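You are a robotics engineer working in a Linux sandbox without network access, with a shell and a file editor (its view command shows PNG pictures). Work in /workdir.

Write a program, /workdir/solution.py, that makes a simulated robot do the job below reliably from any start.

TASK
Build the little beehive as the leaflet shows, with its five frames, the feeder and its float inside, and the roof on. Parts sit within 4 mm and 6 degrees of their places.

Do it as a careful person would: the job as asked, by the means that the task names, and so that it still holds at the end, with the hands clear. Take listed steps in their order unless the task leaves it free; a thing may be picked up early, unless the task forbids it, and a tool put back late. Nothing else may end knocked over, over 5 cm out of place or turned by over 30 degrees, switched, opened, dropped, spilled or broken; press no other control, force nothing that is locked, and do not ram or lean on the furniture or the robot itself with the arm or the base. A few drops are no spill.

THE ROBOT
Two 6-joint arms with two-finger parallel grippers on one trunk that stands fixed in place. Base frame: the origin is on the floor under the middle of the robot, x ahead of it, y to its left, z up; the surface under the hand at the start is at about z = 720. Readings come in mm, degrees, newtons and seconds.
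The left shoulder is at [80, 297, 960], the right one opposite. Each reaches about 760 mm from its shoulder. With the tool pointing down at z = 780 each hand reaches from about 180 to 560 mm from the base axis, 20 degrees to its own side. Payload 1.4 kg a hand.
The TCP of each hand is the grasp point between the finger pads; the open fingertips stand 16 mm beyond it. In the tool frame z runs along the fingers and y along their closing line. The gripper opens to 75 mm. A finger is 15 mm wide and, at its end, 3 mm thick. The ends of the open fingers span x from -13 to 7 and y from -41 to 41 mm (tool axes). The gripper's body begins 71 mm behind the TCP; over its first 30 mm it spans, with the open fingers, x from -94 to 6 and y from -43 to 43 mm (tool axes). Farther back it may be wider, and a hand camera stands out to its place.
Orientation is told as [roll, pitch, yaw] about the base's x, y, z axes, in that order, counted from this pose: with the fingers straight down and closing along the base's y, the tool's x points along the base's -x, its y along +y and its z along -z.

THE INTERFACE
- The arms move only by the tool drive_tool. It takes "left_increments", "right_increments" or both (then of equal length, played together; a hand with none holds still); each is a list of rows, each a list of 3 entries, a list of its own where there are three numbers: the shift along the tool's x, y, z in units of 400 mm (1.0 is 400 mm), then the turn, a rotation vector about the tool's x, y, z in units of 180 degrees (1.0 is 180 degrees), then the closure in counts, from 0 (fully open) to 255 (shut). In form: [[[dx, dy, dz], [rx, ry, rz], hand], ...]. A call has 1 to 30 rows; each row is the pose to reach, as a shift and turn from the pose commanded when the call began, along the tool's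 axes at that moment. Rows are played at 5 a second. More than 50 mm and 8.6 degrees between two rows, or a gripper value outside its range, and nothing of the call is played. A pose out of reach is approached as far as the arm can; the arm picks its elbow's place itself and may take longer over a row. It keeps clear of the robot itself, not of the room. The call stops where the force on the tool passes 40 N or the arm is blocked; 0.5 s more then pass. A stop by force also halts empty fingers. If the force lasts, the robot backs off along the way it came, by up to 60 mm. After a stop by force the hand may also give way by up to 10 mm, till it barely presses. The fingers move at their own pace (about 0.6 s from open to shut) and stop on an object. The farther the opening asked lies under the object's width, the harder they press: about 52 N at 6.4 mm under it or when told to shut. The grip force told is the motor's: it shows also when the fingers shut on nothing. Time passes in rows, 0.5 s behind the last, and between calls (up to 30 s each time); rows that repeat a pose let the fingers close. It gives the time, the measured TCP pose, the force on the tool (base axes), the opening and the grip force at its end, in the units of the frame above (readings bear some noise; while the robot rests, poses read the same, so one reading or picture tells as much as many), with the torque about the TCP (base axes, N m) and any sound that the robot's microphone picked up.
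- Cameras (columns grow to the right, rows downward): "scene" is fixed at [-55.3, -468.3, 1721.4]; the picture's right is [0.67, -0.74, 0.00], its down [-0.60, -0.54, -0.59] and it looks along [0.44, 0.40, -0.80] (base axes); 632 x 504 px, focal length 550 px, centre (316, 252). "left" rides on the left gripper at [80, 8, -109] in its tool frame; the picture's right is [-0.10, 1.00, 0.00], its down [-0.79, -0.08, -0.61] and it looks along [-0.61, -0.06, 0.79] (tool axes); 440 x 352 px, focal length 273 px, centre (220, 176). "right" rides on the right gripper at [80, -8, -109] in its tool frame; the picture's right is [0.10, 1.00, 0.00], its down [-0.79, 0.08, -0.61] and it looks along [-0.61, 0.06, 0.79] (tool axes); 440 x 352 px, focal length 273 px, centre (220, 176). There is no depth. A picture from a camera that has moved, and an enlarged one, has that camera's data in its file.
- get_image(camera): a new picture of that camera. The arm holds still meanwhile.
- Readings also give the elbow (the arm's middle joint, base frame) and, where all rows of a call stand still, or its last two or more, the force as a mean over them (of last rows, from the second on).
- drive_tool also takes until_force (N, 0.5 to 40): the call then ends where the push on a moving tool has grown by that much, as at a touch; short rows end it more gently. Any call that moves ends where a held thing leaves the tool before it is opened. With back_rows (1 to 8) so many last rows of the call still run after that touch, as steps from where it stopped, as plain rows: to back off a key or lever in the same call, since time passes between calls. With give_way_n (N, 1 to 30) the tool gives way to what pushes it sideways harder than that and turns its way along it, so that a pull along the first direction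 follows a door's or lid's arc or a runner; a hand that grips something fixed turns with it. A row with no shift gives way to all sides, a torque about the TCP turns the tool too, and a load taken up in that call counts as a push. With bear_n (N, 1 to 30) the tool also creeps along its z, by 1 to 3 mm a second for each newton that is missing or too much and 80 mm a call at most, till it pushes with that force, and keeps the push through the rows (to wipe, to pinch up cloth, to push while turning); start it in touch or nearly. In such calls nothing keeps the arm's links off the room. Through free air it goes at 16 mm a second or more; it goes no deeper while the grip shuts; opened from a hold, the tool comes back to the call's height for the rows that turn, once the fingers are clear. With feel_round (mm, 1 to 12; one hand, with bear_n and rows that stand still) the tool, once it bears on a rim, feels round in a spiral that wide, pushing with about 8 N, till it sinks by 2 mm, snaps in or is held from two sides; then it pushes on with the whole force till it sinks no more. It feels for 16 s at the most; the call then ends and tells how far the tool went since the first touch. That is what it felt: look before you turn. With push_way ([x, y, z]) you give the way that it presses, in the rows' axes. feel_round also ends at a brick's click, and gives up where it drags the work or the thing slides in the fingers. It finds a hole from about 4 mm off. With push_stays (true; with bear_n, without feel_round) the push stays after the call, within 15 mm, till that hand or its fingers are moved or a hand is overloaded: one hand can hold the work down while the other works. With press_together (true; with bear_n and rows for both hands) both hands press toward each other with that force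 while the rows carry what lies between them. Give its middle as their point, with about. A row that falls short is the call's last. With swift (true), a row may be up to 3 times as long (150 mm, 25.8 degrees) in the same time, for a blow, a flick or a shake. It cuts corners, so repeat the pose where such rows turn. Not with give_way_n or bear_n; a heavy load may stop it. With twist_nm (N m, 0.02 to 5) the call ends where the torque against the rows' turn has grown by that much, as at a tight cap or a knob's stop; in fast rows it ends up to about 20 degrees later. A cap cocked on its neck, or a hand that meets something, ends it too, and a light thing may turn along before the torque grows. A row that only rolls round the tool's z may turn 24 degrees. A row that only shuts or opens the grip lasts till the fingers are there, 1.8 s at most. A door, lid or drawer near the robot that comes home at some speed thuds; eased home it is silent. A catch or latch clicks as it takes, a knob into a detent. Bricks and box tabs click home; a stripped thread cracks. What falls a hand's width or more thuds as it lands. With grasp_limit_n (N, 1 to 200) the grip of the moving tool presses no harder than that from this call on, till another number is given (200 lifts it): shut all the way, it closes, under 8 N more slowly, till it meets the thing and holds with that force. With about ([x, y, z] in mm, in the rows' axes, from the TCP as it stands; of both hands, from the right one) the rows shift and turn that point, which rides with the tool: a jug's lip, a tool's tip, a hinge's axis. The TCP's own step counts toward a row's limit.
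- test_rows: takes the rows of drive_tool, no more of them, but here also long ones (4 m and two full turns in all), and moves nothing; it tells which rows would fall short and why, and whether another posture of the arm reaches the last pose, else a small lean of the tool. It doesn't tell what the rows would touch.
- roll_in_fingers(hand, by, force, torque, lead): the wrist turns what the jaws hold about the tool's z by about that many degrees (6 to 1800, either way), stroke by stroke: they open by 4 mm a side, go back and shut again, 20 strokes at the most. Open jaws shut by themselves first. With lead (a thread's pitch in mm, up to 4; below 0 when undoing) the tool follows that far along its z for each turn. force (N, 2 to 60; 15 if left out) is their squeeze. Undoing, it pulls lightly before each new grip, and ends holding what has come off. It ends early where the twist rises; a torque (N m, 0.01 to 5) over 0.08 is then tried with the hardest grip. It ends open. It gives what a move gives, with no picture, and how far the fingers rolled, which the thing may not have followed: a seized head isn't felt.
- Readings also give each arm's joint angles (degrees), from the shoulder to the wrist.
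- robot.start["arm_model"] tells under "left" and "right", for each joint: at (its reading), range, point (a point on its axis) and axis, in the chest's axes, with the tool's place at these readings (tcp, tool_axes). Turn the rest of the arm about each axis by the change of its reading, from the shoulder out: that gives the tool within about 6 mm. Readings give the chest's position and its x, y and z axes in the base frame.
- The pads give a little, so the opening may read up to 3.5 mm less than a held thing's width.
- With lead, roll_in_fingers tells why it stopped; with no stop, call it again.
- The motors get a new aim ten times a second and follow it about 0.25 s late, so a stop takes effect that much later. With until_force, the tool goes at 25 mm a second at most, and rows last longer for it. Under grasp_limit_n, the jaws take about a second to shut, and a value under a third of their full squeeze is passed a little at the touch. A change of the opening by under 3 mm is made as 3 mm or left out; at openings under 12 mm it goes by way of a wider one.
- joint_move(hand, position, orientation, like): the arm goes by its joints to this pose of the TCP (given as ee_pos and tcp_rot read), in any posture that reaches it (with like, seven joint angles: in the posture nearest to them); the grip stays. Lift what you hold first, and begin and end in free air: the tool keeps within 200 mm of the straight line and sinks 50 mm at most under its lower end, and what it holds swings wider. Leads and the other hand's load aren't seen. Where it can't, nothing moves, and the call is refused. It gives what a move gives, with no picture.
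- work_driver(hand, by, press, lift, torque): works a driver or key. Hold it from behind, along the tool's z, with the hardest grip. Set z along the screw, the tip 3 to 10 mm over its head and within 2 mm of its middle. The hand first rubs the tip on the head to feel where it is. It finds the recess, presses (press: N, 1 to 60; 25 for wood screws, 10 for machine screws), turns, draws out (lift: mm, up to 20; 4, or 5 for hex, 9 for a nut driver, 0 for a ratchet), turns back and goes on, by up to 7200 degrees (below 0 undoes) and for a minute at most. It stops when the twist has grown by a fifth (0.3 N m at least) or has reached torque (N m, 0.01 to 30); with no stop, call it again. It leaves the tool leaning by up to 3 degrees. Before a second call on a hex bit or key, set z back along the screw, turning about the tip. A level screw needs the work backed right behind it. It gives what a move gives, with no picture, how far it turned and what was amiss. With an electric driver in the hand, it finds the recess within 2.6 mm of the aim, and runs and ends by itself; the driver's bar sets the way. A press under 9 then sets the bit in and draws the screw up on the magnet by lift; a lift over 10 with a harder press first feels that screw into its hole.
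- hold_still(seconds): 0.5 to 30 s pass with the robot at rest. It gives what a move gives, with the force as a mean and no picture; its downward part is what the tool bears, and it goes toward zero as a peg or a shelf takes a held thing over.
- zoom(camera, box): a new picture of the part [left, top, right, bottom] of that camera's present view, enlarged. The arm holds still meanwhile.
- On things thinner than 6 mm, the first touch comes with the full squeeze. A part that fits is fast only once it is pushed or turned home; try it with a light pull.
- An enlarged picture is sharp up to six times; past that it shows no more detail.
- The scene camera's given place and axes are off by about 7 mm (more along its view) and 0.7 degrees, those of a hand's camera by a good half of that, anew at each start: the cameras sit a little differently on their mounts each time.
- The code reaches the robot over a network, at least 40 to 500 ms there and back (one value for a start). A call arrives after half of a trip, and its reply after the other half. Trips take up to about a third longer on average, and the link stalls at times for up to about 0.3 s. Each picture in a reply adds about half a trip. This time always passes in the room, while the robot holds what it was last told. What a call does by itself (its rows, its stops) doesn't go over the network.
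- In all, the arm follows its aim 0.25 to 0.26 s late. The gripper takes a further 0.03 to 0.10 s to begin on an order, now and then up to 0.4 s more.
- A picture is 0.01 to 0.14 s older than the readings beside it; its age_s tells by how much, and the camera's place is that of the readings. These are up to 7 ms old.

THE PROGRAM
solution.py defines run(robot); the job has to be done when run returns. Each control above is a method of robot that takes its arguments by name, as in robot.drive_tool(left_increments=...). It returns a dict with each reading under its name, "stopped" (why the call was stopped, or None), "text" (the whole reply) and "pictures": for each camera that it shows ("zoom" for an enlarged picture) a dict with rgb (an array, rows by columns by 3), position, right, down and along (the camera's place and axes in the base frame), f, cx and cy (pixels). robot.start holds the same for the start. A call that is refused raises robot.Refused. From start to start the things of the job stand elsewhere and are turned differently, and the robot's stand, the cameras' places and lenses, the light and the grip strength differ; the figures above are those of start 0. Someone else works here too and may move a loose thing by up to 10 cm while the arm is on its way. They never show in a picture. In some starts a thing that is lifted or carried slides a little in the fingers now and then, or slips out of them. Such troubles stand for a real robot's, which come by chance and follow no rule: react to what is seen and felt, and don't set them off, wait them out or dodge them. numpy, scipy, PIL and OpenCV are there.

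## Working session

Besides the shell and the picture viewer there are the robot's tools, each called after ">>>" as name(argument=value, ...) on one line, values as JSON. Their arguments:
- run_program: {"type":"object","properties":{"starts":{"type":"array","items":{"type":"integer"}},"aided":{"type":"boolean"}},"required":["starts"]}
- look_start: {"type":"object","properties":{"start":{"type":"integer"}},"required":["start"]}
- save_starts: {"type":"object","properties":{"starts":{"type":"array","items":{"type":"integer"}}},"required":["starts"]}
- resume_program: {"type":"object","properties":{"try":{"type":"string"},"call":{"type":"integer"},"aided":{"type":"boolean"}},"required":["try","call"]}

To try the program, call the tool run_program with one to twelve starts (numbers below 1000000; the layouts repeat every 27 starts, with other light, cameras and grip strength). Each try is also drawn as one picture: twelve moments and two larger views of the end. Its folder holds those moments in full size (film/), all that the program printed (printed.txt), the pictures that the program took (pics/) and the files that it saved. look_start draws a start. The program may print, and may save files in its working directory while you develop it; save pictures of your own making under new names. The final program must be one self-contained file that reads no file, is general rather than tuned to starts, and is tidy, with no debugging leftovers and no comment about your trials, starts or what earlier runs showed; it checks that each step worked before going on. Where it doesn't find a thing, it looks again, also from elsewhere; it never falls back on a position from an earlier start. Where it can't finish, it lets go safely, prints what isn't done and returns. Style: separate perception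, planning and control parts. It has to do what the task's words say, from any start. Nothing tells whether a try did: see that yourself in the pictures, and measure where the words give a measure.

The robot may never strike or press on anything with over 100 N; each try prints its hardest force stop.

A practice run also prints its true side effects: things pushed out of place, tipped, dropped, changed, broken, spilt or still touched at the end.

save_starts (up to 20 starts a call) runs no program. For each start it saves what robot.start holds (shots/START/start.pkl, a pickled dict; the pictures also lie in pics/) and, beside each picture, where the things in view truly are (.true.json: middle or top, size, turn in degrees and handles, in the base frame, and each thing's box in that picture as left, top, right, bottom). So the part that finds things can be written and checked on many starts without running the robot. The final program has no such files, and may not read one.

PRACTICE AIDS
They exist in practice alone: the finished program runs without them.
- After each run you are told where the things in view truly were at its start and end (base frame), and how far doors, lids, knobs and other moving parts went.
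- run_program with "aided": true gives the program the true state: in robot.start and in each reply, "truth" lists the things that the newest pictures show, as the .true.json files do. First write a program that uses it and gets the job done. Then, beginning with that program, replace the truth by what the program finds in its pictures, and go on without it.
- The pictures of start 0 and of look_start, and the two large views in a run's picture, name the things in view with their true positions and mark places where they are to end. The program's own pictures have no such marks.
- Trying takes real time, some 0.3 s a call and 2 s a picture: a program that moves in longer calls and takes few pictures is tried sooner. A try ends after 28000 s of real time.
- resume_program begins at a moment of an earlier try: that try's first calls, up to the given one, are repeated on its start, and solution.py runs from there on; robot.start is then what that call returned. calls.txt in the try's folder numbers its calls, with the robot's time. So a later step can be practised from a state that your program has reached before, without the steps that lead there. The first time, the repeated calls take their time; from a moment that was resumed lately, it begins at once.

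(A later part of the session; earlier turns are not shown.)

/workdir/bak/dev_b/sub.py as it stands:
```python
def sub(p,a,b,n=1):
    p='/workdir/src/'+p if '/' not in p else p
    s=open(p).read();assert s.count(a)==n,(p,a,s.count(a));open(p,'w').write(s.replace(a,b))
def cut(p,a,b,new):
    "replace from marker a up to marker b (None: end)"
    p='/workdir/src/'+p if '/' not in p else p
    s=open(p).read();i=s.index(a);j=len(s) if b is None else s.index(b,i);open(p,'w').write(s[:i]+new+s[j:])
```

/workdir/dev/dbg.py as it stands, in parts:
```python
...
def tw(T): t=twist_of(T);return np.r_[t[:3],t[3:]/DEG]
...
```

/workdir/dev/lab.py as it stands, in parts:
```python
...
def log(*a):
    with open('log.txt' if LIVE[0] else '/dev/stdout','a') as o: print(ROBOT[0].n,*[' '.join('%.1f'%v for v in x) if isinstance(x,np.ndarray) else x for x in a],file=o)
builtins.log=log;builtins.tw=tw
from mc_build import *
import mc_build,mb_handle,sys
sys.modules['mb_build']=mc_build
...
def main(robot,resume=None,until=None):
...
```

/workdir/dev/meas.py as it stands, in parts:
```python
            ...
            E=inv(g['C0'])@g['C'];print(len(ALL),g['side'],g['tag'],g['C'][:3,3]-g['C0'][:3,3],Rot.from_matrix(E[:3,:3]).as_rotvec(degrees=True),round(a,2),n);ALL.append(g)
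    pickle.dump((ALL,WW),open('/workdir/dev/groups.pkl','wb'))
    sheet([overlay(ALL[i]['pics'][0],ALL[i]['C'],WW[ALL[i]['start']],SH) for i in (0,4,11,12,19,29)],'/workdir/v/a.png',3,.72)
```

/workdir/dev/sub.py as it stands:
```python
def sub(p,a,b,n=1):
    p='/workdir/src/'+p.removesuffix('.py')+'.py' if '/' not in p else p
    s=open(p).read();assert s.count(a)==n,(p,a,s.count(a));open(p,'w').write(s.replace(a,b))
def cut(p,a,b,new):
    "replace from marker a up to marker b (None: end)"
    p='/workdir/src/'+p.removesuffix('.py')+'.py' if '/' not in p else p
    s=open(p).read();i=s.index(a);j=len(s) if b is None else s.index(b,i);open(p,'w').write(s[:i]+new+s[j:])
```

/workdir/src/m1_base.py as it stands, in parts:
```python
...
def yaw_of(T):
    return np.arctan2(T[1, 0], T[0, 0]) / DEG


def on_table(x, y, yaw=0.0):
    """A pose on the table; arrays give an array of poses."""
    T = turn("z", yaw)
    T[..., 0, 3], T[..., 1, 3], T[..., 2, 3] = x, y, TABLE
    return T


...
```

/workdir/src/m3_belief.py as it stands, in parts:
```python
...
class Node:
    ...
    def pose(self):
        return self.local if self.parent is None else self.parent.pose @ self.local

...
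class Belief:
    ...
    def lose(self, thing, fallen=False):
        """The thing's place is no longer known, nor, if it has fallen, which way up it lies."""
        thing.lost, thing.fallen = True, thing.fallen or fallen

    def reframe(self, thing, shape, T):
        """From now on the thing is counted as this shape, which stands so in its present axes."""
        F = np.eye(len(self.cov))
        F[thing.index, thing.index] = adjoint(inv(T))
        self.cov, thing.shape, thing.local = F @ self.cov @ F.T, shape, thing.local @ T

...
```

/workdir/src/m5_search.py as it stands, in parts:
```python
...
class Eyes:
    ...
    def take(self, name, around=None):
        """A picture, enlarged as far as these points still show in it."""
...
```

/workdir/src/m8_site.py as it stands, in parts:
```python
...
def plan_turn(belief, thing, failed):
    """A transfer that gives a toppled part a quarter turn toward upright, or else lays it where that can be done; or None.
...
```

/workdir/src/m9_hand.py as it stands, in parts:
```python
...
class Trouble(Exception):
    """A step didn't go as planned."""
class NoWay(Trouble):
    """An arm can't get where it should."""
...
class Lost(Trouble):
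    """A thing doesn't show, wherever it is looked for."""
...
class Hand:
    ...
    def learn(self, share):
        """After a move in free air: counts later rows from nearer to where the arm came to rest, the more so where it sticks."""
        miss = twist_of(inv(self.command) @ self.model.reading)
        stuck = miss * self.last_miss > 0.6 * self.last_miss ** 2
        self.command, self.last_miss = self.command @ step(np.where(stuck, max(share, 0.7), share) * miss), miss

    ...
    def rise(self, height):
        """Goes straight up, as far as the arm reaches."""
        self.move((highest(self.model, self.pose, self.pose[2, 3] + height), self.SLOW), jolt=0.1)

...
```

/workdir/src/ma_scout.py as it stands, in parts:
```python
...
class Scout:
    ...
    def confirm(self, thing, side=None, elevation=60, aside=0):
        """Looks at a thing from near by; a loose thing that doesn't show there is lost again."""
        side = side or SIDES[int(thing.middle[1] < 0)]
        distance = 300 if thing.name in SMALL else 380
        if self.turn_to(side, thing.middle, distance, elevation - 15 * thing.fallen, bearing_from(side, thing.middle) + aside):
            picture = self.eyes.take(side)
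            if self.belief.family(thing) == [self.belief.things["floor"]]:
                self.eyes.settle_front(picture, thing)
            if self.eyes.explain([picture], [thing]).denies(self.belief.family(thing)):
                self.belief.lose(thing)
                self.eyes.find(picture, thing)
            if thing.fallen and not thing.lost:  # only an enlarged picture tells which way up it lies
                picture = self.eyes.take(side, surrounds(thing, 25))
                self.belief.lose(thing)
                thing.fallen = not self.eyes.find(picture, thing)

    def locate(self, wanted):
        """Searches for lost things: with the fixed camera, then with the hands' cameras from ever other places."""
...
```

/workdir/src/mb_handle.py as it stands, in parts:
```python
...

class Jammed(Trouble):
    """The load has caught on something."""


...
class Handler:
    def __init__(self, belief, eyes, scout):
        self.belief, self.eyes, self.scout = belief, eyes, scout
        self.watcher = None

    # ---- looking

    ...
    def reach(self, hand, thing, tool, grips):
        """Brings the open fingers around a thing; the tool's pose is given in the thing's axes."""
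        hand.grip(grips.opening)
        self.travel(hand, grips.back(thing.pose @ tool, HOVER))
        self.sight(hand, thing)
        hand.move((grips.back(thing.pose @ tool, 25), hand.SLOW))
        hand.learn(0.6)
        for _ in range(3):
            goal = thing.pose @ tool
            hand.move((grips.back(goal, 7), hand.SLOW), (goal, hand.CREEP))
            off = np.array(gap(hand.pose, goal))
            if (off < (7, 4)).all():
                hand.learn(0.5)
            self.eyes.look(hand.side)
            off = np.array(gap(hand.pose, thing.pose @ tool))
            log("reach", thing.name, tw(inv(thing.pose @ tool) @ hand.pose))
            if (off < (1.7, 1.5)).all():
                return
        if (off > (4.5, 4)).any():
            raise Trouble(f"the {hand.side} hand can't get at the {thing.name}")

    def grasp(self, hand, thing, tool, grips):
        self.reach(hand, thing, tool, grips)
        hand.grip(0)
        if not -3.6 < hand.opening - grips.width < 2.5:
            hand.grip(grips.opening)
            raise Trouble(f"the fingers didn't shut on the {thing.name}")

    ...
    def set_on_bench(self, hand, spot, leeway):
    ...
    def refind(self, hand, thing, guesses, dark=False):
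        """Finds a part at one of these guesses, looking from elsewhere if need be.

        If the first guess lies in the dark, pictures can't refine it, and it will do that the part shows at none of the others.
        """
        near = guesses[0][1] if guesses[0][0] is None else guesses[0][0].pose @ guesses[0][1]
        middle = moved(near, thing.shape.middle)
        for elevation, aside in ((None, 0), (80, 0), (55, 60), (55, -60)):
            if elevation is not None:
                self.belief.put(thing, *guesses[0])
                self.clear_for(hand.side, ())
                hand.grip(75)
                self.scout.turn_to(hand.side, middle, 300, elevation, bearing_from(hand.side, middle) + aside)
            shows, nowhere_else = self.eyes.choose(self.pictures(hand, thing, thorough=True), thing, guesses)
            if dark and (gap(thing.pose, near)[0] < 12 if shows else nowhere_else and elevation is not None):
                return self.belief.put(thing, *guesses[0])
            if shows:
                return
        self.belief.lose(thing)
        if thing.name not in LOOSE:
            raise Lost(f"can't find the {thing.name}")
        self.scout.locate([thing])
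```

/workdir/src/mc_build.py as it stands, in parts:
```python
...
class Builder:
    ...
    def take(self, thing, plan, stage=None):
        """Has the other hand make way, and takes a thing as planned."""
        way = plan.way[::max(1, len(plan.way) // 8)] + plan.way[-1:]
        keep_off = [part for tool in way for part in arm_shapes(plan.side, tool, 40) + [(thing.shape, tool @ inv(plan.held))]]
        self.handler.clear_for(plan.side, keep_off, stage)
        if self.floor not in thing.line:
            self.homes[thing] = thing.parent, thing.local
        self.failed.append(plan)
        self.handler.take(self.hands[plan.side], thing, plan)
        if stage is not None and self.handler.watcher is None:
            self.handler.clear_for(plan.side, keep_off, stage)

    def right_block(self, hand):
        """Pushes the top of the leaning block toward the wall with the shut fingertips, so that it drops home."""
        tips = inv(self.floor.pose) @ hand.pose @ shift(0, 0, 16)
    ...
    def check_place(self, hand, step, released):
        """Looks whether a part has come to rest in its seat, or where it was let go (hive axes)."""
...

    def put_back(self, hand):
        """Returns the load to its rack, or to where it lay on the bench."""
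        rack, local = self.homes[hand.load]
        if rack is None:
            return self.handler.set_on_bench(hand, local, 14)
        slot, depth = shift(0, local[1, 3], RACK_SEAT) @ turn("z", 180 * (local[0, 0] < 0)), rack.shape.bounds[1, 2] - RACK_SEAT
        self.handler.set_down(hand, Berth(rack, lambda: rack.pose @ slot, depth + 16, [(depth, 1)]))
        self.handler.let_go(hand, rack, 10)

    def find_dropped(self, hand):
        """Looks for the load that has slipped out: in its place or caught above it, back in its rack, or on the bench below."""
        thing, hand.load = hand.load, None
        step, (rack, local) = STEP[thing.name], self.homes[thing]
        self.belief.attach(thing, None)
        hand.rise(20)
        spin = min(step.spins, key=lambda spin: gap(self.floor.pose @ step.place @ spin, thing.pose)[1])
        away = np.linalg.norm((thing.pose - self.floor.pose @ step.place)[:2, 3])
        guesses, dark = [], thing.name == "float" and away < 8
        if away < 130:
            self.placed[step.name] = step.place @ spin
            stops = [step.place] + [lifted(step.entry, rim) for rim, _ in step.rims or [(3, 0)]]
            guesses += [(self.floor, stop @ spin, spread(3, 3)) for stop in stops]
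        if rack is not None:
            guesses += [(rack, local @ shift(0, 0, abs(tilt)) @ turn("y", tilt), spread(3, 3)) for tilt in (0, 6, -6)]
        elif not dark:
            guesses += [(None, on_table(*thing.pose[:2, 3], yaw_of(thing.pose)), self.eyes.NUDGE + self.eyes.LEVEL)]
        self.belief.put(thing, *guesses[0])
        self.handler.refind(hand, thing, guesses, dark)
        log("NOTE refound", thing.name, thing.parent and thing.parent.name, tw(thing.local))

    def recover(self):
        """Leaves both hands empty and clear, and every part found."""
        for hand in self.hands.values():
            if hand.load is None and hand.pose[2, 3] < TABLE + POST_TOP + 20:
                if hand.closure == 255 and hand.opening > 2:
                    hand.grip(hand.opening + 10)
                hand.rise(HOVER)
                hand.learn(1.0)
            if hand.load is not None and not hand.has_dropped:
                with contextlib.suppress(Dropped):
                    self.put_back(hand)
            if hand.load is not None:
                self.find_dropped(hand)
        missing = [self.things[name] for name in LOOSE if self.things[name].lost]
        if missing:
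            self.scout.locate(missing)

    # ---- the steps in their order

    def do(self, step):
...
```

```bash
cd /workdir/src; cat > /tmp/e5.py <<'E'
import sys;sys.path.insert(0,'/workdir/dev')
from sub import *
sub('mb_handle','''class Jammed(Trouble):''','''class Missed(Trouble):
    """The fingers haven't found a thing where it was believed to be."""


class Jammed(Trouble):''')
sub('mb_handle','''raise Trouble(f"the {hand.side} hand can't get at''','''raise Missed(f"the {hand.side} hand can't get at''')
sub('mb_handle','''raise Trouble(f"the fingers didn't shut''','''raise Missed(f"the fingers didn't shut''')
sub('mb_handle','''            self.watcher = None
            hand.rise(120)
''','''            self.watcher, root.fallen = None, root.name in SMALL
            hand.rise(120)
''')
sub('mb_handle','''        self.belief.lose(thing)
        if thing.name not in LOOSE:
            raise Lost(f"can't find the {thing.name}")
        self.scout.locate([thing])''','''        if thing.name not in LOOSE:
            self.belief.lose(thing)
            raise Lost(f"can't find the {thing.name}")
        self.belief.lose(thing, fallen=thing.name in SMALL)
        self.scout.locate([thing])''')
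sub('mc_build','''        self.handler.take(self.hands[plan.side], thing, plan)
''','''        try:
            self.handler.take(self.hands[plan.side], thing, plan)
        except Missed:
            self.look_again(self.hands[plan.side], thing)
            raise
''')
sub('mc_build','''    def put_back(self, hand):''','''    def look_again(self, hand, thing):
        """Doubts the place of a part that the fingers have missed."""
        hand.rise(HOVER)
        hand.learn(1.0)
        if self.floor in thing.line:
            self.check_place(hand, STEP[thing.name], inv(self.floor.pose) @ thing.pose)
        elif thing.parent is None:
            self.belief.lose(thing, fallen=thing.name in SMALL)

    def stand_up(self, thing):
        """Turns a part that has toppled back upright, a quarter turn at a time."""
        for _ in range(7):
            if thing.shape not in TOPPLED:
                return
            found = plan_turn(self.belief, thing, self.failed)
            if found is None:
                break
            plan, shape, T, spot = found
            log("turn", thing.name, plan.side, plan.grip, shape.bounds[1].round(), tw(spot))
            self.take(thing, plan)
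            self.belief.reframe(thing, shape, T)
            self.homes[thing], thing.fallen = (None, spot), True
            self.handler.set_on_bench(self.hands[plan.side], spot, 22)
            self.failed.pop()
            self.scout.confirm(thing, plan.side)
            if thing.lost:
                self.scout.locate([thing])
        raise NoWay(f"no way to stand the {thing.name} up")

    def put_back(self, hand):''')
sub('mc_build','''        elif not dark:
            guesses += [(None, on_table(*thing.pose[:2, 3], yaw_of(thing.pose)), self.eyes.NUDGE + self.eyes.LEVEL)]
''','''        elif thing.name not in SMALL:
            guesses += [(None, on_table(*thing.pose[:2, 3], yaw_of(thing.pose)), self.eyes.NUDGE + self.eyes.LEVEL)]
        if not guesses or thing.shape in TOPPLED:
            return self.belief.lose(thing, fallen=True)
''')
sub('mc_build','''            self.scout.locate(missing)
''','''            self.scout.locate(missing)
        for name in SMALL:
            self.stand_up(self.things[name])
''')
sub('mc_build','"""Leaves both hands empty and clear, and every part found."""','"""Leaves both hands empty and clear, and every part found and upright."""')
E
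python3 /tmp/e5.py; cat > /workdir/solution.py <<'E'
import sys; sys.path.insert(0,'/workdir/dev')
from lab import *
def run(robot): main(robot,resume=('46.167',69),until='end wall 2')
E
```

```text
(no output)
```

>>> resume_program(try="046_start167", call=69, aided=true)

```text
start 167: the program ran to its end; ended at 350 s after 95 calls; force stops 0; side effects: none; picture: runs/047_start167/film.png
truly, at the start (base frame, mm): hive floor middle [293.0, 14.0, 785.0], turned -86.0 degrees; hive end wall middle [375.0, 380.0, 785.0], turned -90.0 degrees; hive end wall middle [375.0, 343.0, 785.0], turned -90.0 degrees; hive front wall middle [375.0, 299.0, 785.0], turned 0.0 degrees; hive back wall middle [375.0, 246.0, 785.0], turned 0.0 degrees; notched runner middle [375.0, 203.0, 743.0], turned 0.0 degrees; notched runner middle [375.0, 170.0, 743.0], turned 0.0 degrees; comb frame middle [405.0, -172.0, 774.0], turned -90.0 degrees; comb frame middle [405.0, -212.0, 774.0], turned -90.0 degrees; comb frame middle [405.0, -252.0, 774.0], turned -90.0 degrees; comb frame middle [405.0, -292.0, 774.0], turned -90.0 degrees; comb frame middle [405.0, -332.0, 774.0], turned -90.0 degrees; syrup feeder middle [405.0, -372.0, 774.0], turned -90.0 degrees; entrance block middle [193.0, 360.0, 735.0], turned -31.0 degrees; crown board middle [442.0, 559.0, 734.0], turned -117.0 degrees; feed hole cork middle [489.0, -77.0, 732.0], turned -171.0 degrees
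truly, at the end (base frame, mm): hive floor middle [324.0, 25.0, 785.0], turned -165.0 degrees; hive end wall middle [375.0, 380.0, 785.0], turned -90.0 degrees; hive end wall middle [227.0, -22.0, 792.0], turned -165.0 degrees; hive front wall middle [375.0, 299.0, 785.0], turned 0.0 degrees; hive back wall middle [375.0, 246.0, 785.0], turned 0.0 degrees; notched runner middle [375.0, 203.0, 743.0], turned 0.0 degrees; notched runner middle [375.0, 170.0, 743.0], turned 0.0 degrees; comb frame middle [405.0, -172.0, 774.0], turned -90.0 degrees; comb frame middle [405.0, -212.0, 774.0], turned -90.0 degrees; comb frame middle [405.0, -252.0, 774.0], turned -90.0 degrees; comb frame middle [405.0, -292.0, 774.0], turned -90.0 degrees; comb frame middle [405.0, -332.0, 774.0], turned -90.0 degrees; syrup feeder middle [405.0, -372.0, 774.0], turned -90.0 degrees; feeder float middle [247.0, -292.0, 726.0], turned -180.0 degrees; entrance block middle [193.0, 360.0, 735.0], turned -31.0 degrees; crown board middle [442.0, 559.0, 734.0], turned -117.0 degrees
80 the cork has slipped out of the fingers
done
```

```bash
cd /workdir; ls runs | tail -5; grep -n -i "rest\|turn\|cork" runs/047_start167/log.txt | head -80
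```

```text
046_start170
046_start172
046_start173
046_start175
047_start167
2:69 site 10 320.9 -1.1 -165.8 ['cork']
3:69 aside cork right 273 288.0 -450.0
4:76 reach cork -0.2 -0.6 -1.4 0.2 0.1 -0.5
7:80 PRINT the cork has slipped out of the fingers
8:83 rest cork 17.0 17.0 24.0 0.76 0.88/8 477.9 -93.9 720.0 -0.0 -0.0 0.1
9:83 rest cork 12.0 17.0 34.0 0.70 0.86/9 471.4 -89.3 720.0 -0.0 0.0 63.1
10:83 rest cork 12.0 17.0 34.0 0.70 0.85/7 472.9 -91.1 720.0 0.0 -0.0 68.6
11:83 rest cork 12.0 17.0 34.0 0.68 0.78/11 472.1 -93.2 720.0 0.0 -0.0 88.9
12:83 rest cork 12.0 17.0 34.0 0.44 0.83/6 682.5 -513.1 720.0 0.0 -0.0 33.8
13:83 rest cork 17.0 17.0 24.0 0.63 0.76/8 477.2 -96.4 720.0 -0.0 0.0 60.5
14:83 rest cork 17.0 17.0 24.0 0.63 0.85/8 480.4 -100.7 720.0 -0.0 0.0 150.1
15:83 rest cork 17.0 17.0 24.0 0.63 0.80/7 480.2 -100.1 720.0 0.0 -0.0 -120.1
16:86 rest cork 17.0 17.0 24.0 0.79 0.89/58 476.5 -94.1 720.0 0.0 -0.0 4.5
17:86 rest cork 17.0 17.0 24.0 0.79 0.89/58 476.5 -94.1 720.0 0.0 -0.0 4.5
18:86 rest cork 17.0 17.0 24.0 0.79 0.89/58 476.5 -94.1 720.0 0.0 -0.0 4.5
19:86 rest cork 17.0 17.0 24.0 0.79 0.89/58 476.5 -94.1 720.0 0.0 -0.0 4.5
20:86 rest cork 12.0 17.0 34.0 0.75 0.49/56 479.6 -93.2 720.0 -0.0 0.0 177.0
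21:86 rest cork 12.0 17.0 34.0 0.75 0.49/56 479.6 -93.2 720.0 -0.0 0.0 177.0
22:86 rest cork 12.0 17.0 34.0 0.75 0.55/54 478.2 -95.6 720.0 -0.0 0.0 155.7
23:86 rest cork 12.0 17.0 34.0 0.75 0.55/54 478.2 -95.6 720.0 -0.0 0.0 155.7
24:86 rest cork 17.0 17.0 24.0 0.75 0.52/64 483.9 -89.2 720.0 0.0 -0.0 -0.4
25:86 rest cork 17.0 17.0 24.0 0.75 0.53/61 483.7 -89.3 720.0 -0.0 -0.0 94.6
26:86 rest cork 17.0 17.0 24.0 0.75 0.51/64 484.3 -89.4 720.0 0.0 0.0 -179.9
27:86 rest cork 17.0 17.0 24.0 0.75 0.52/64 483.9 -89.2 720.0 0.0 -0.0 -0.4
```

```bash
cd /workdir; wc -l src/*.py
```

```text
   160 src/m1_base.py
   218 src/m2_shapes.py
   247 src/m3_belief.py
   290 src/m4_track.py
   268 src/m5_search.py
   190 src/m6_plan.py
   205 src/m7_steps.py
   232 src/m8_site.py
   163 src/m9_hand.py
   123 src/ma_scout.py
   296 src/mb_handle.py
   387 src/mc_build.py
  2779 total
```

```bash
cd /workdir/dev; cat ../runs/047_start167/log.txt | head -60; OMP_NUM_THREADS=1 python3 tl.py 47 cork 60 130 base | head -40
```

```text
69 == end wall 1 t=0
69 site 10 320.9 -1.1 -165.8 ['cork']
69 aside cork right 273 288.0 -450.0
76 reach cork -0.2 -0.6 -1.4 0.2 0.1 -0.5
79 in hand 32.3 -0.2 0.1 -0.7 0.0 0.4 -0.0
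80 !! stopped in row 7 (right hand): the held thing left the tool; the commanded pose is now the measured one ['heard: thud']
80 PRINT the cork has slipped out of the fingers
83 rest cork 17.0 17.0 24.0 0.76 0.88/8 477.9 -93.9 720.0 -0.0 -0.0 0.1
83 rest cork 12.0 17.0 34.0 0.70 0.86/9 471.4 -89.3 720.0 -0.0 0.0 63.1
83 rest cork 12.0 17.0 34.0 0.70 0.85/7 472.9 -91.1 720.0 0.0 -0.0 68.6
83 rest cork 12.0 17.0 34.0 0.68 0.78/11 472.1 -93.2 720.0 0.0 -0.0 88.9
83 rest cork 12.0 17.0 34.0 0.44 0.83/6 682.5 -513.1 720.0 0.0 -0.0 33.8
83 rest cork 17.0 17.0 24.0 0.63 0.76/8 477.2 -96.4 720.0 -0.0 0.0 60.5
83 rest cork 17.0 17.0 24.0 0.63 0.85/8 480.4 -100.7 720.0 -0.0 0.0 150.1
83 rest cork 17.0 17.0 24.0 0.63 0.80/7 480.2 -100.1 720.0 0.0 -0.0 -120.1
86 rest cork 17.0 17.0 24.0 0.79 0.89/58 476.5 -94.1 720.0 0.0 -0.0 4.5
86 rest cork 17.0 17.0 24.0 0.79 0.89/58 476.5 -94.1 720.0 0.0 -0.0 4.5
86 rest cork 17.0 17.0 24.0 0.79 0.89/58 476.5 -94.1 720.0 0.0 -0.0 4.5
86 rest cork 17.0 17.0 24.0 0.79 0.89/58 476.5 -94.1 720.0 0.0 -0.0 4.5
86 rest cork 12.0 17.0 34.0 0.75 0.49/56 479.6 -93.2 720.0 -0.0 0.0 177.0
86 rest cork 12.0 17.0 34.0 0.75 0.49/56 479.6 -93.2 720.0 -0.0 0.0 177.0
86 rest cork 12.0 17.0 34.0 0.75 0.55/54 478.2 -95.6 720.0 -0.0 0.0 155.7
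86 rest cork 12.0 17.0 34.0 0.75 0.55/54 478.2 -95.6 720.0 -0.0 0.0 155.7
86 rest cork 17.0 17.0 24.0 0.75 0.52/64 483.9 -89.2 720.0 0.0 -0.0 -0.4
86 rest cork 17.0 17.0 24.0 0.75 0.53/61 483.7 -89.3 720.0 -0.0 -0.0 94.6
86 rest cork 17.0 17.0 24.0 0.75 0.51/64 484.3 -89.4 720.0 0.0 0.0 -179.9
86 rest cork 17.0 17.0 24.0 0.75 0.52/64 483.9 -89.2 720.0 0.0 -0.0 -0.4
86 site 10 320.7 8.8 -165.8 []
93 reach floor -0.5 -0.0 0.4 -0.1 -0.1 -0.2
118 slid floor -2.7 -0.4 0.1 0.0 -0.0 0.8
118 plan end wall 1 left 5
120 watch right 0.71 best 0.71 scene 8.22
126 reach end wall 1 -0.4 0.7 -0.7 -0.2 0.1 -0.0
129 in hand 9.3 1.1 -0.2 0.5 -0.2 -0.2 0.1
137 align -2.5 -0.3 -2.5 -0.2 0.7 0.0 0.28
140 align -1.2 -0.9 -1.5 -0.2 0.3 -0.2 0.24
143 align 0.0 0.2 -0.7 -0.1 0.1 -0.1 0.21
146 pushed 0.1 0.4 108.4 0.0 -0.1 -0.0
149 align 1.6 0.4 0.8 0.0 -0.2 -0.1 0.22
152 align 0.5 0.3 0.3 0.1 -0.1 -0.0 0.20
155 down 0.6 0.1 0.1 0.1 -0.1 -0.1
159 choose end wall 1 0.87/172 0.82/166
159 placed 0.6 0.2 0.1 0.1 -0.0 -0.1
159 TRUE end wall 1 -0.4 1.2 -0.2 0.0 0.0
159 == end wall 2 t=203
47 73:(489 -77 732 y9 t0) 79:(479 -68 764 y9 t0) 83:(483 -97 732 y-51 t0)
```

```bash
cd /workdir; cat src/mc_build.py
```

```text
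from mb_handle import *

# ======================================================================================
# Control 4: the job
# ======================================================================================


class Builder:
    def __init__(self, robot):
        self.belief = Belief(robot.start)
        self.eyes = Eyes(robot, self.belief)
        self.hands = {side: Hand(robot, self.belief, side) for side in SIDES}
        self.scout = Scout(self.belief, self.eyes, self.hands)
        self.handler = Handler(self.belief, self.eyes, self.scout)
        self.things, self.floor = self.belief.things, self.belief.things["floor"]
        self.placed = {}  # for each part in the hive: its place, the way round that it was set in
        self.homes = {}  # for each part taken: its parent and local pose when it last stood outside the hive
        self.failed = []  # the transfers that came to nothing in this step
        self.shunned = {step.name: [] for step in STEPS}

    # ---- setting a part in

    def target(self, step, pose):
        """Where a pose of the plan (hive axes) truly lies, given how the guides of this step sit in the hive."""
        if not step.guides:
            return self.floor.pose @ pose
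        plans = np.array([self.placed[name] for name in step.guides])
        actual = [inv(self.floor.pose) @ self.things[name].pose @ inv(plan) for name, plan in zip(step.guides, plans)]
        if len(actual) == 1:
            guided = actual[0] @ pose
        else:
            lugs = np.array([[pose[0, 3], plan[1, 3], pose[2, 3]] for plan in plans])
            back, front = (moved(T, lug) - lug for T, lug in zip(actual, lugs))
            skew = np.arctan2(front[0] - back[0], lugs[0, 1] - lugs[1, 1]) / DEG
            guided = shift(*(back + front) * (0.5, 0, 0.5)) @ pose @ turn("z", skew)
        return self.floor.pose @ shift(*np.clip((pose - guided)[:2, 3], -step.leeway, step.leeway)) @ guided

    def offset(self, step):
        """How far (mm, degrees) a part is from its place."""
        thing = self.things[step.name]
        if step.name not in self.placed or thing.lost or self.floor not in thing.line:
            return np.inf, np.inf
        place, middle = self.floor.pose @ self.placed[step.name], shift(*thing.shape.middle)
        if step.name == "cork":
            return gap(place @ middle, thing.pose @ middle)[0], np.arccos(min(thing.pose[2, 2], 1)) / DEG
        distance, angle = gap(place @ middle, thing.pose @ middle)
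        return distance, angle - 4 * (KIND[step.name] == "runner")  # a runner that leans is righted before the frames go in

    def unsettle(self, share):
        """The parts in the hive may have shifted by this share of their play, and the long walls with all that hangs between them."""
        parts = [self.things[name] for name in self.placed if self.floor in self.things[name].line]
        for part in parts:
            self.belief.loosen(part, share * spread(*PLAY[KIND[part.name]]))
        sliding = [part for part in parts if KIND[part.name] in ("back wall", "front wall", "frame", "feeder")]
        self.belief.loosen_alike(sliding, share * self.floor.pose[:3, 0])

    def plan(self, step):
        thing = self.things[step.name]
        spins = step.spins
        if self.floor in thing.line:
            spins = np.array([min(spins, key=lambda spin: gap(self.floor.pose @ step.entry @ spin, thing.pose)[1])])
        plan = plan_transfer(self.belief, thing, step.grips, self.floor.pose @ step.entry @ spins, np.zeros(len(spins)), step.stroke, self.failed)
        return plan, plan and spins[plan.target]

    def take(self, thing, plan, stage=None):
        """Has the other hand make way, and takes a thing as planned."""
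        way = plan.way[::max(1, len(plan.way) // 8)] + plan.way[-1:]
        keep_off = [part for tool in way for part in arm_shapes(plan.side, tool, 40) + [(thing.shape, tool @ inv(plan.held))]]
        self.handler.clear_for(plan.side, keep_off, stage)
        if self.floor not in thing.line:
            self.homes[thing] = thing.parent, thing.local
        self.failed.append(plan)
        try:
            self.handler.take(self.hands[plan.side], thing, plan)
        except Missed:
            self.look_again(self.hands[plan.side], thing)
            raise
        if stage is not None and self.handler.watcher is None:
            self.handler.clear_for(plan.side, keep_off, stage)

    def right_block(self, hand):
        """Pushes the top of the leaning block toward the wall with the shut fingertips, so that it drops home."""
        tips = inv(self.floor.pose) @ hand.pose @ shift(0, 0, 16)

        def at(y, z):
            return self.floor.pose @ shift(-tips[0, 3], y - tips[1, 3], z - tips[2, 3]) @ tips @ shift(0, 0, -16)

        hand.grip(0)
        hand.move((at(-115, 62), hand.SLOW))
        hand.learn(0.7)
        hand.move((at(-115, 60), hand.SLOW), (at(-113, 42), hand.SLOW), (at(-99, 42), hand.CREEP), (at(-108, 44), hand.CREEP),
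                  (at(-112, 85), hand.SLOW), jolt=0.1)

    def leans(self, step, cameras, in_doubt):
        """Whether pictures show a runner leaning away from its wall, as far as its slot lets it."""
        runner = self.things[step.name]
        upright = inv(runner.parent.pose) @ self.target(step, self.placed[step.name])
        upright[0, 3] = runner.local[0, 3]
        leaning = upright @ turn("x", 5.5 * np.sign(step.place[1, 3] * self.placed[step.name][1, 1]))
        guesses = [(runner.parent, pose, spread(*PLAY["runner"])) for pose in (upright, leaning)[::-1 if in_doubt else 1]]
        self.eyes.choose([self.eyes.take(camera, surrounds(runner, 35)) for camera in cameras], runner, guesses)
        log("lean", step.name, "%.1f" % gap(upright, runner.local)[1])
        return gap(upright, runner.local)[1] > 2.8

    def right_runner(self, step):
        """Pushes a leaning runner upright with the shut fingertips."""
        runner, cameras = self.things[step.name], (*SIDES, "scene")
        for attempt in range(3):
            if not self.leans(step, cameras, in_doubt=attempt == 0):
                return
            options = [(cost - ease(slack), side, grip) for side, *free in grasps_at_hand(self.belief, runner, BESIDE_RUNNER)
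                       for grip, slack, cost in zip(*free)]
            if not options:
                return
            _, side, grip = min(options)
            hand, tool, cameras = self.hands[side], BESIDE_RUNNER.held[grip], (side, "scene")
            self.handler.clear_for(side, ())
            self.handler.reach(hand, runner, tool, BESIDE_RUNNER)
            pushed = self.target(step, self.placed[step.name]) @ shift(0, -np.sign(tool[1, 3]) * RUNNER_GAP, 0) @ tool
            hand.move((pushed, (1.5, 1.5)), (pushed, hand.CREEP), (lifted(runner.pose @ tool, 3), hand.CREEP), (lifted(pushed, HOVER), hand.SLOW))

    def creep(self, step):
        """How far a step's guides have crept along the hive."""
        return np.mean([(inv(self.floor.pose) @ self.things[name].pose)[0, 3] for name in step.guides])

    def centre_runners(self, hand, step, berth):
        """Draws the runners, and the long walls with them, back to the hive's middle by the held part that hangs in them."""
        way = -np.sign(self.creep(step))
        for _ in range(4):
            raised = lifted(berth.entry(), 2.5) @ inv(hand.load.local)
            hand.move((shift(*(way - self.creep(step)) * self.floor.pose[:3, 0]) @ raised, hand.CREEP), jolt=0.1)
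            hand.learn(0.7)
            self.unsettle(0.7)
            self.handler.look(hand, berth, 0.1)
            log("crept", "%.1f" % self.creep(step), tw(inv(self.floor.pose @ step.place) @ hand.load.pose))
            if way * self.creep(step) > -0.7:
                break
        self.handler.align(hand, berth, 1, 1.2)
        self.handler.seat(hand, berth)

    def check_place(self, hand, step, released):
        """Looks whether a part has come to rest in its seat, or where it was let go (hive axes)."""
        thing, play = self.things[step.name], spread(*PLAY[KIND[step.name]])
        parent = self.things[step.guides[0]] if len(step.guides) == 1 and step.name != "roof" else self.floor
        seat = self.target(step, self.placed[step.name])
        seat = seat @ step_within(twist_of(inv(seat) @ self.floor.pose @ released), play)
        self.eyes.loosen(self.floor, 0.1)
        self.unsettle(0.4)
        self.handler.refind(hand, thing, [(parent, inv(parent.pose) @ seat, play), (self.floor, released, spread(2, 3))], step.name == "float")
        log("placed", tw(inv(self.floor.pose @ self.placed[step.name]) @ thing.pose))

    def install(self, step):
        thing = self.things[step.name]
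        plan, spin = self.plan(step)
        if plan is None:
            self.shunned[step.name].append(self.floor.pose)
            raise NoWay(f"no way to bring the {step.name} to its place")
        self.unsettle(0.4)
        log("plan", step.name, plan.side, plan.grip)
        hand = self.hands[plan.side]
        berth = Berth(self.floor, lambda: self.target(step, step.entry) @ spin, step.stroke, step.rims, step.entry is step.place)
        moments = [lifted(berth.entry(), rim) for rim, _ in step.rims[:1]] + [berth.entry()]
        self.take(thing, plan, Stage(self.belief, plan.side, thing, plan.held, moments, step.grips.width))
        self.handler.set_down(hand, berth)
        if len(step.guides) == 2 and abs(self.creep(step)) > 1.4:
            self.centre_runners(hand, step, berth)
        if KIND[step.name] == "runner":
            self.handler.let_go(hand, self.floor, 11, shift(*-4.5 * np.sign(step.place[1, 3]) * self.floor.pose[:3, 1]))
        else:
            self.handler.let_go(hand, self.floor, 5 if step.name in ("entrance block", "float") else 10)
        self.placed[step.name], released = step.place @ spin, thing.local
        if step.name != "entrance block":
            return self.check_place(hand, step, released)
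        for _ in range(3):
            self.right_block(hand)
            self.check_place(hand, step, released)
            if not 4 < self.offset(step)[1] < 35:
                return

    # ---- making room

    def is_easy(self, step, slack=6):
        plan = self.plan(step)[0]
        return plan is not None and self.belief.arms[plan.side].slack(np.array(plan.way[-2:])).min() > slack

    def would_be_easy(self, step, spot, site):
        """Whether a step would be easy with its part lying near this spot and the hive at this site."""
        thing, results = self.things[step.name], []
        before = thing.local, self.floor.local
        for error in (-4, 4):
            thing.local, self.floor.local = spot @ shift(0, error), site
            results.append(all(results) and self.is_easy(step))
        thing.local, self.floor.local = before
        return all(results)

    def set_aside(self, step, path):
        """Takes a part out of the hive's path, if possible to a spot from which its step will be easy."""
        thing, grips = self.things[step.name], ROUGH_GRIPS[step.name]
        spots, costs, handy = spots_aside(self.belief, step, path)
        suits = functools.cache(lambda k: handy[k] and self.would_be_easy(step, spots[k], path[-1]))
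        transfer = functools.partial(plan_transfer, self.belief, thing, grips, spots, costs, HOVER, self.failed)
        plan = transfer(suits) or transfer()
        if plan is None:
            self.shunned[step.name].append(self.floor.pose)
            raise NoWay(f"no way to set the {step.name} aside")
        log("aside", step.name, plan.side, plan.grip, spots[plan.target][:2, 3])
        self.take(thing, plan)
        self.handler.set_on_bench(self.hands[plan.side], spots[plan.target], grips.opening - grips.width)
        self.failed.pop()

    def slide(self, step, path):
        """Slides the hive along a path to a step's site, with a new grip wherever the arm's reach ends."""
        while len(path) > 1:
            plan = plan_slide(self.belief, path)
            if plan is None:
                self.shunned[step.name].append(path[-1])
                raise NoWay("no way to slide the hive")
            side, handle, grips, grasp, reach = plan
            hand = self.hands[side]
            self.handler.clear_for(side, ())
            self.handler.grasp(hand, handle, inv(handle.pose) @ self.floor.pose @ grasp, grips)
            grasp = inv(self.floor.pose) @ hand.pose
            through = hand.drag([T @ grasp for a, b in itertools.pairwise(path[:reach]) for T in between(a, b, 10, 5.5)])
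            self.handler.stand(self.floor, hand.pose @ inv(grasp), 0.6)
            self.unsettle(1.0)
            hand.grip(grips.opening)
            hand.rise(HOVER)
            self.handler.sight(hand, self.floor)
            log("slid", handle.name, tw(inv(path[reach - 1]) @ self.floor.pose))
            if not through:
                raise Jammed("the hive has caught on something")
            path = path[reach - 1:]

    def prepare(self, steps):
        """Moves the hive and small parts as needed for the first of these steps and those after it."""
        if steps[0].name in (STEPS[0].name, "crown board") or not self.is_easy(steps[0]):
            path, aside = Sites(self.belief, self.shunned).choose(steps)
            log("site", len(path), np.r_[path[-1][:2, 3], yaw_of(path[-1])], [a.name for a in aside])
            for step in steps:
                if self.things[step.name] in aside:
                    self.set_aside(step, path)
            self.slide(steps[0], path)
            for slack in (6, 0):  # one hand may have to pass the part on to the other
                if steps[0].name in ROUGH_GRIPS and not self.is_easy(steps[0], slack):
                    self.set_aside(steps[0], self.floor.pose[None])

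    # ---- when something goes wrong

    def look_again(self, hand, thing):
        """Doubts the place of a part that the fingers have missed."""
        hand.rise(HOVER)
        hand.learn(1.0)
        if self.floor in thing.line:
            self.check_place(hand, STEP[thing.name], inv(self.floor.pose) @ thing.pose)
        elif thing.parent is None:
            self.belief.lose(thing, fallen=thing.name in SMALL)

    def stand_up(self, thing):
        """Turns a part that has toppled back upright, a quarter turn at a time."""
        for _ in range(7):
            if thing.shape not in TOPPLED:
                return
            found = plan_turn(self.belief, thing, self.failed)
            if found is None:
                break
            plan, shape, T, spot = found
            log("turn", thing.name, plan.side, plan.grip, shape.bounds[1].round(), tw(spot))
            self.take(thing, plan)
            self.belief.reframe(thing, shape, T)
            self.homes[thing], thing.fallen = (None, spot), True
            self.handler.set_on_bench(self.hands[plan.side], spot, 22)
            self.failed.pop()
            self.scout.confirm(thing, plan.side)
            if thing.lost:
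                self.scout.locate([thing])
        raise NoWay(f"no way to stand the {thing.name} up")

    def put_back(self, hand):
        """Returns the load to its rack, or to where it lay on the bench."""
        rack, local = self.homes[hand.load]
        if rack is None:
            return self.handler.set_on_bench(hand, local, 14)
        slot, depth = shift(0, local[1, 3], RACK_SEAT) @ turn("z", 180 * (local[0, 0] < 0)), rack.shape.bounds[1, 2] - RACK_SEAT
        self.handler.set_down(hand, Berth(rack, lambda: rack.pose @ slot, depth + 16, [(depth, 1)]))
        self.handler.let_go(hand, rack, 10)

    def find_dropped(self, hand):
        """Looks for the load that has slipped out: in its place or caught above it, back in its rack, or on the bench below."""
        thing, hand.load = hand.load, None
        step, (rack, local) = STEP[thing.name], self.homes[thing]
        self.belief.attach(thing, None)
        hand.rise(20)
        spin = min(step.spins, key=lambda spin: gap(self.floor.pose @ step.place @ spin, thing.pose)[1])
        away = np.linalg.norm((thing.pose - self.floor.pose @ step.place)[:2, 3])
        guesses, dark = [], thing.name == "float" and away < 8
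        if away < 130:
            self.placed[step.name] = step.place @ spin
            stops = [step.place] + [lifted(step.entry, rim) for rim, _ in step.rims or [(3, 0)]]
            guesses += [(self.floor, stop @ spin, spread(3, 3)) for stop in stops]
        if rack is not None:
            guesses += [(rack, local @ shift(0, 0, abs(tilt)) @ turn("y", tilt), spread(3, 3)) for tilt in (0, 6, -6)]
        elif thing.name not in SMALL:
            guesses += [(None, on_table(*thing.pose[:2, 3], yaw_of(thing.pose)), self.eyes.NUDGE + self.eyes.LEVEL)]
        if not guesses or thing.shape in TOPPLED:
            return self.belief.lose(thing, fallen=True)
        self.belief.put(thing, *guesses[0])
        self.handler.refind(hand, thing, guesses, dark)
        log("NOTE refound", thing.name, thing.parent and thing.parent.name, tw(thing.local))

    def recover(self):
        """Leaves both hands empty and clear, and every part found and upright."""
        for hand in self.hands.values():
            if hand.load is None and hand.pose[2, 3] < TABLE + POST_TOP + 20:
                if hand.closure == 255 and hand.opening > 2:
                    hand.grip(hand.opening + 10)
                hand.rise(HOVER)
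                hand.learn(1.0)
            if hand.load is not None and not hand.has_dropped:
                with contextlib.suppress(Dropped):
                    self.put_back(hand)
            if hand.load is not None:
                self.find_dropped(hand)
        missing = [self.things[name] for name in LOOSE if self.things[name].lost]
        if missing:
            self.scout.locate(missing)
        for name in SMALL:
            self.stand_up(self.things[name])

    # ---- the steps in their order

    def do(self, step):
        """Sets a part in, again and again if need be, till it is seen to sit in its place."""
        self.failed, troubled = [], False
        for attempt in range(9):
            try:
                if troubled:
                    self.recover()
                troubled, (distance, angle) = False, self.offset(step)
                if distance < (step.within if attempt < 3 else 3.8) and angle < 4.8:
                    return
                if attempt == 8 or (distance < 6 and self.plan(step)[0] is None):
                    break
                if self.floor not in self.things[step.name].line:
                    self.prepare([later for later in STEPS[STEPS.index(step):] if self.floor not in self.things[later.name].line])
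                if step.name == "frame 1":
                    for name in step.guides:
                        self.right_runner(STEP[name])
                self.install(step)
                self.failed.clear()
            except Lost:
                raise
            except Trouble as trouble:
                print(trouble)
                if isinstance(trouble, (Moved, Dropped, Blocked)):
                    del self.failed[-1:]
                self.scout.elbow_room += 20 * isinstance(trouble, Blocked)
                troubled = True
        distance, angle = self.offset(step)
        if distance > 6 or angle > 9:
            raise Trouble(f"the {step.name} isn't in its place")
        print(f"the {step.name} stays {distance:.1f} mm and {angle:.1f} degrees from its place")

    def build(self):
        self.scout.survey()
        for step in ORDER:
            self.do(step)

    def leave(self):
        """Leaves both hands empty and clear of the work, as far as that can be done."""
        for side, hand in self.hands.items():
            try:
                if hand.load is not None:
                    self.handler.lay_down(hand)
                hand.rise(HOVER)
                self.scout.park(side)
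            except Trouble as trouble:
                print(trouble)


def run(robot):
    builder = Builder(robot)
    try:
        builder.build()
        print("the hive is built; mm from their places:", ", ".join(f"{step.name}: {builder.offset(step)[0]:.1f}" for step in STEPS))
    except (Trouble, robot.Refused, np.linalg.LinAlgError) as trouble:
        print(f"giving up, {trouble}; not done:", ", ".join(step.name for step in STEPS if builder.offset(step)[0] > 4))
    builder.leave()
```

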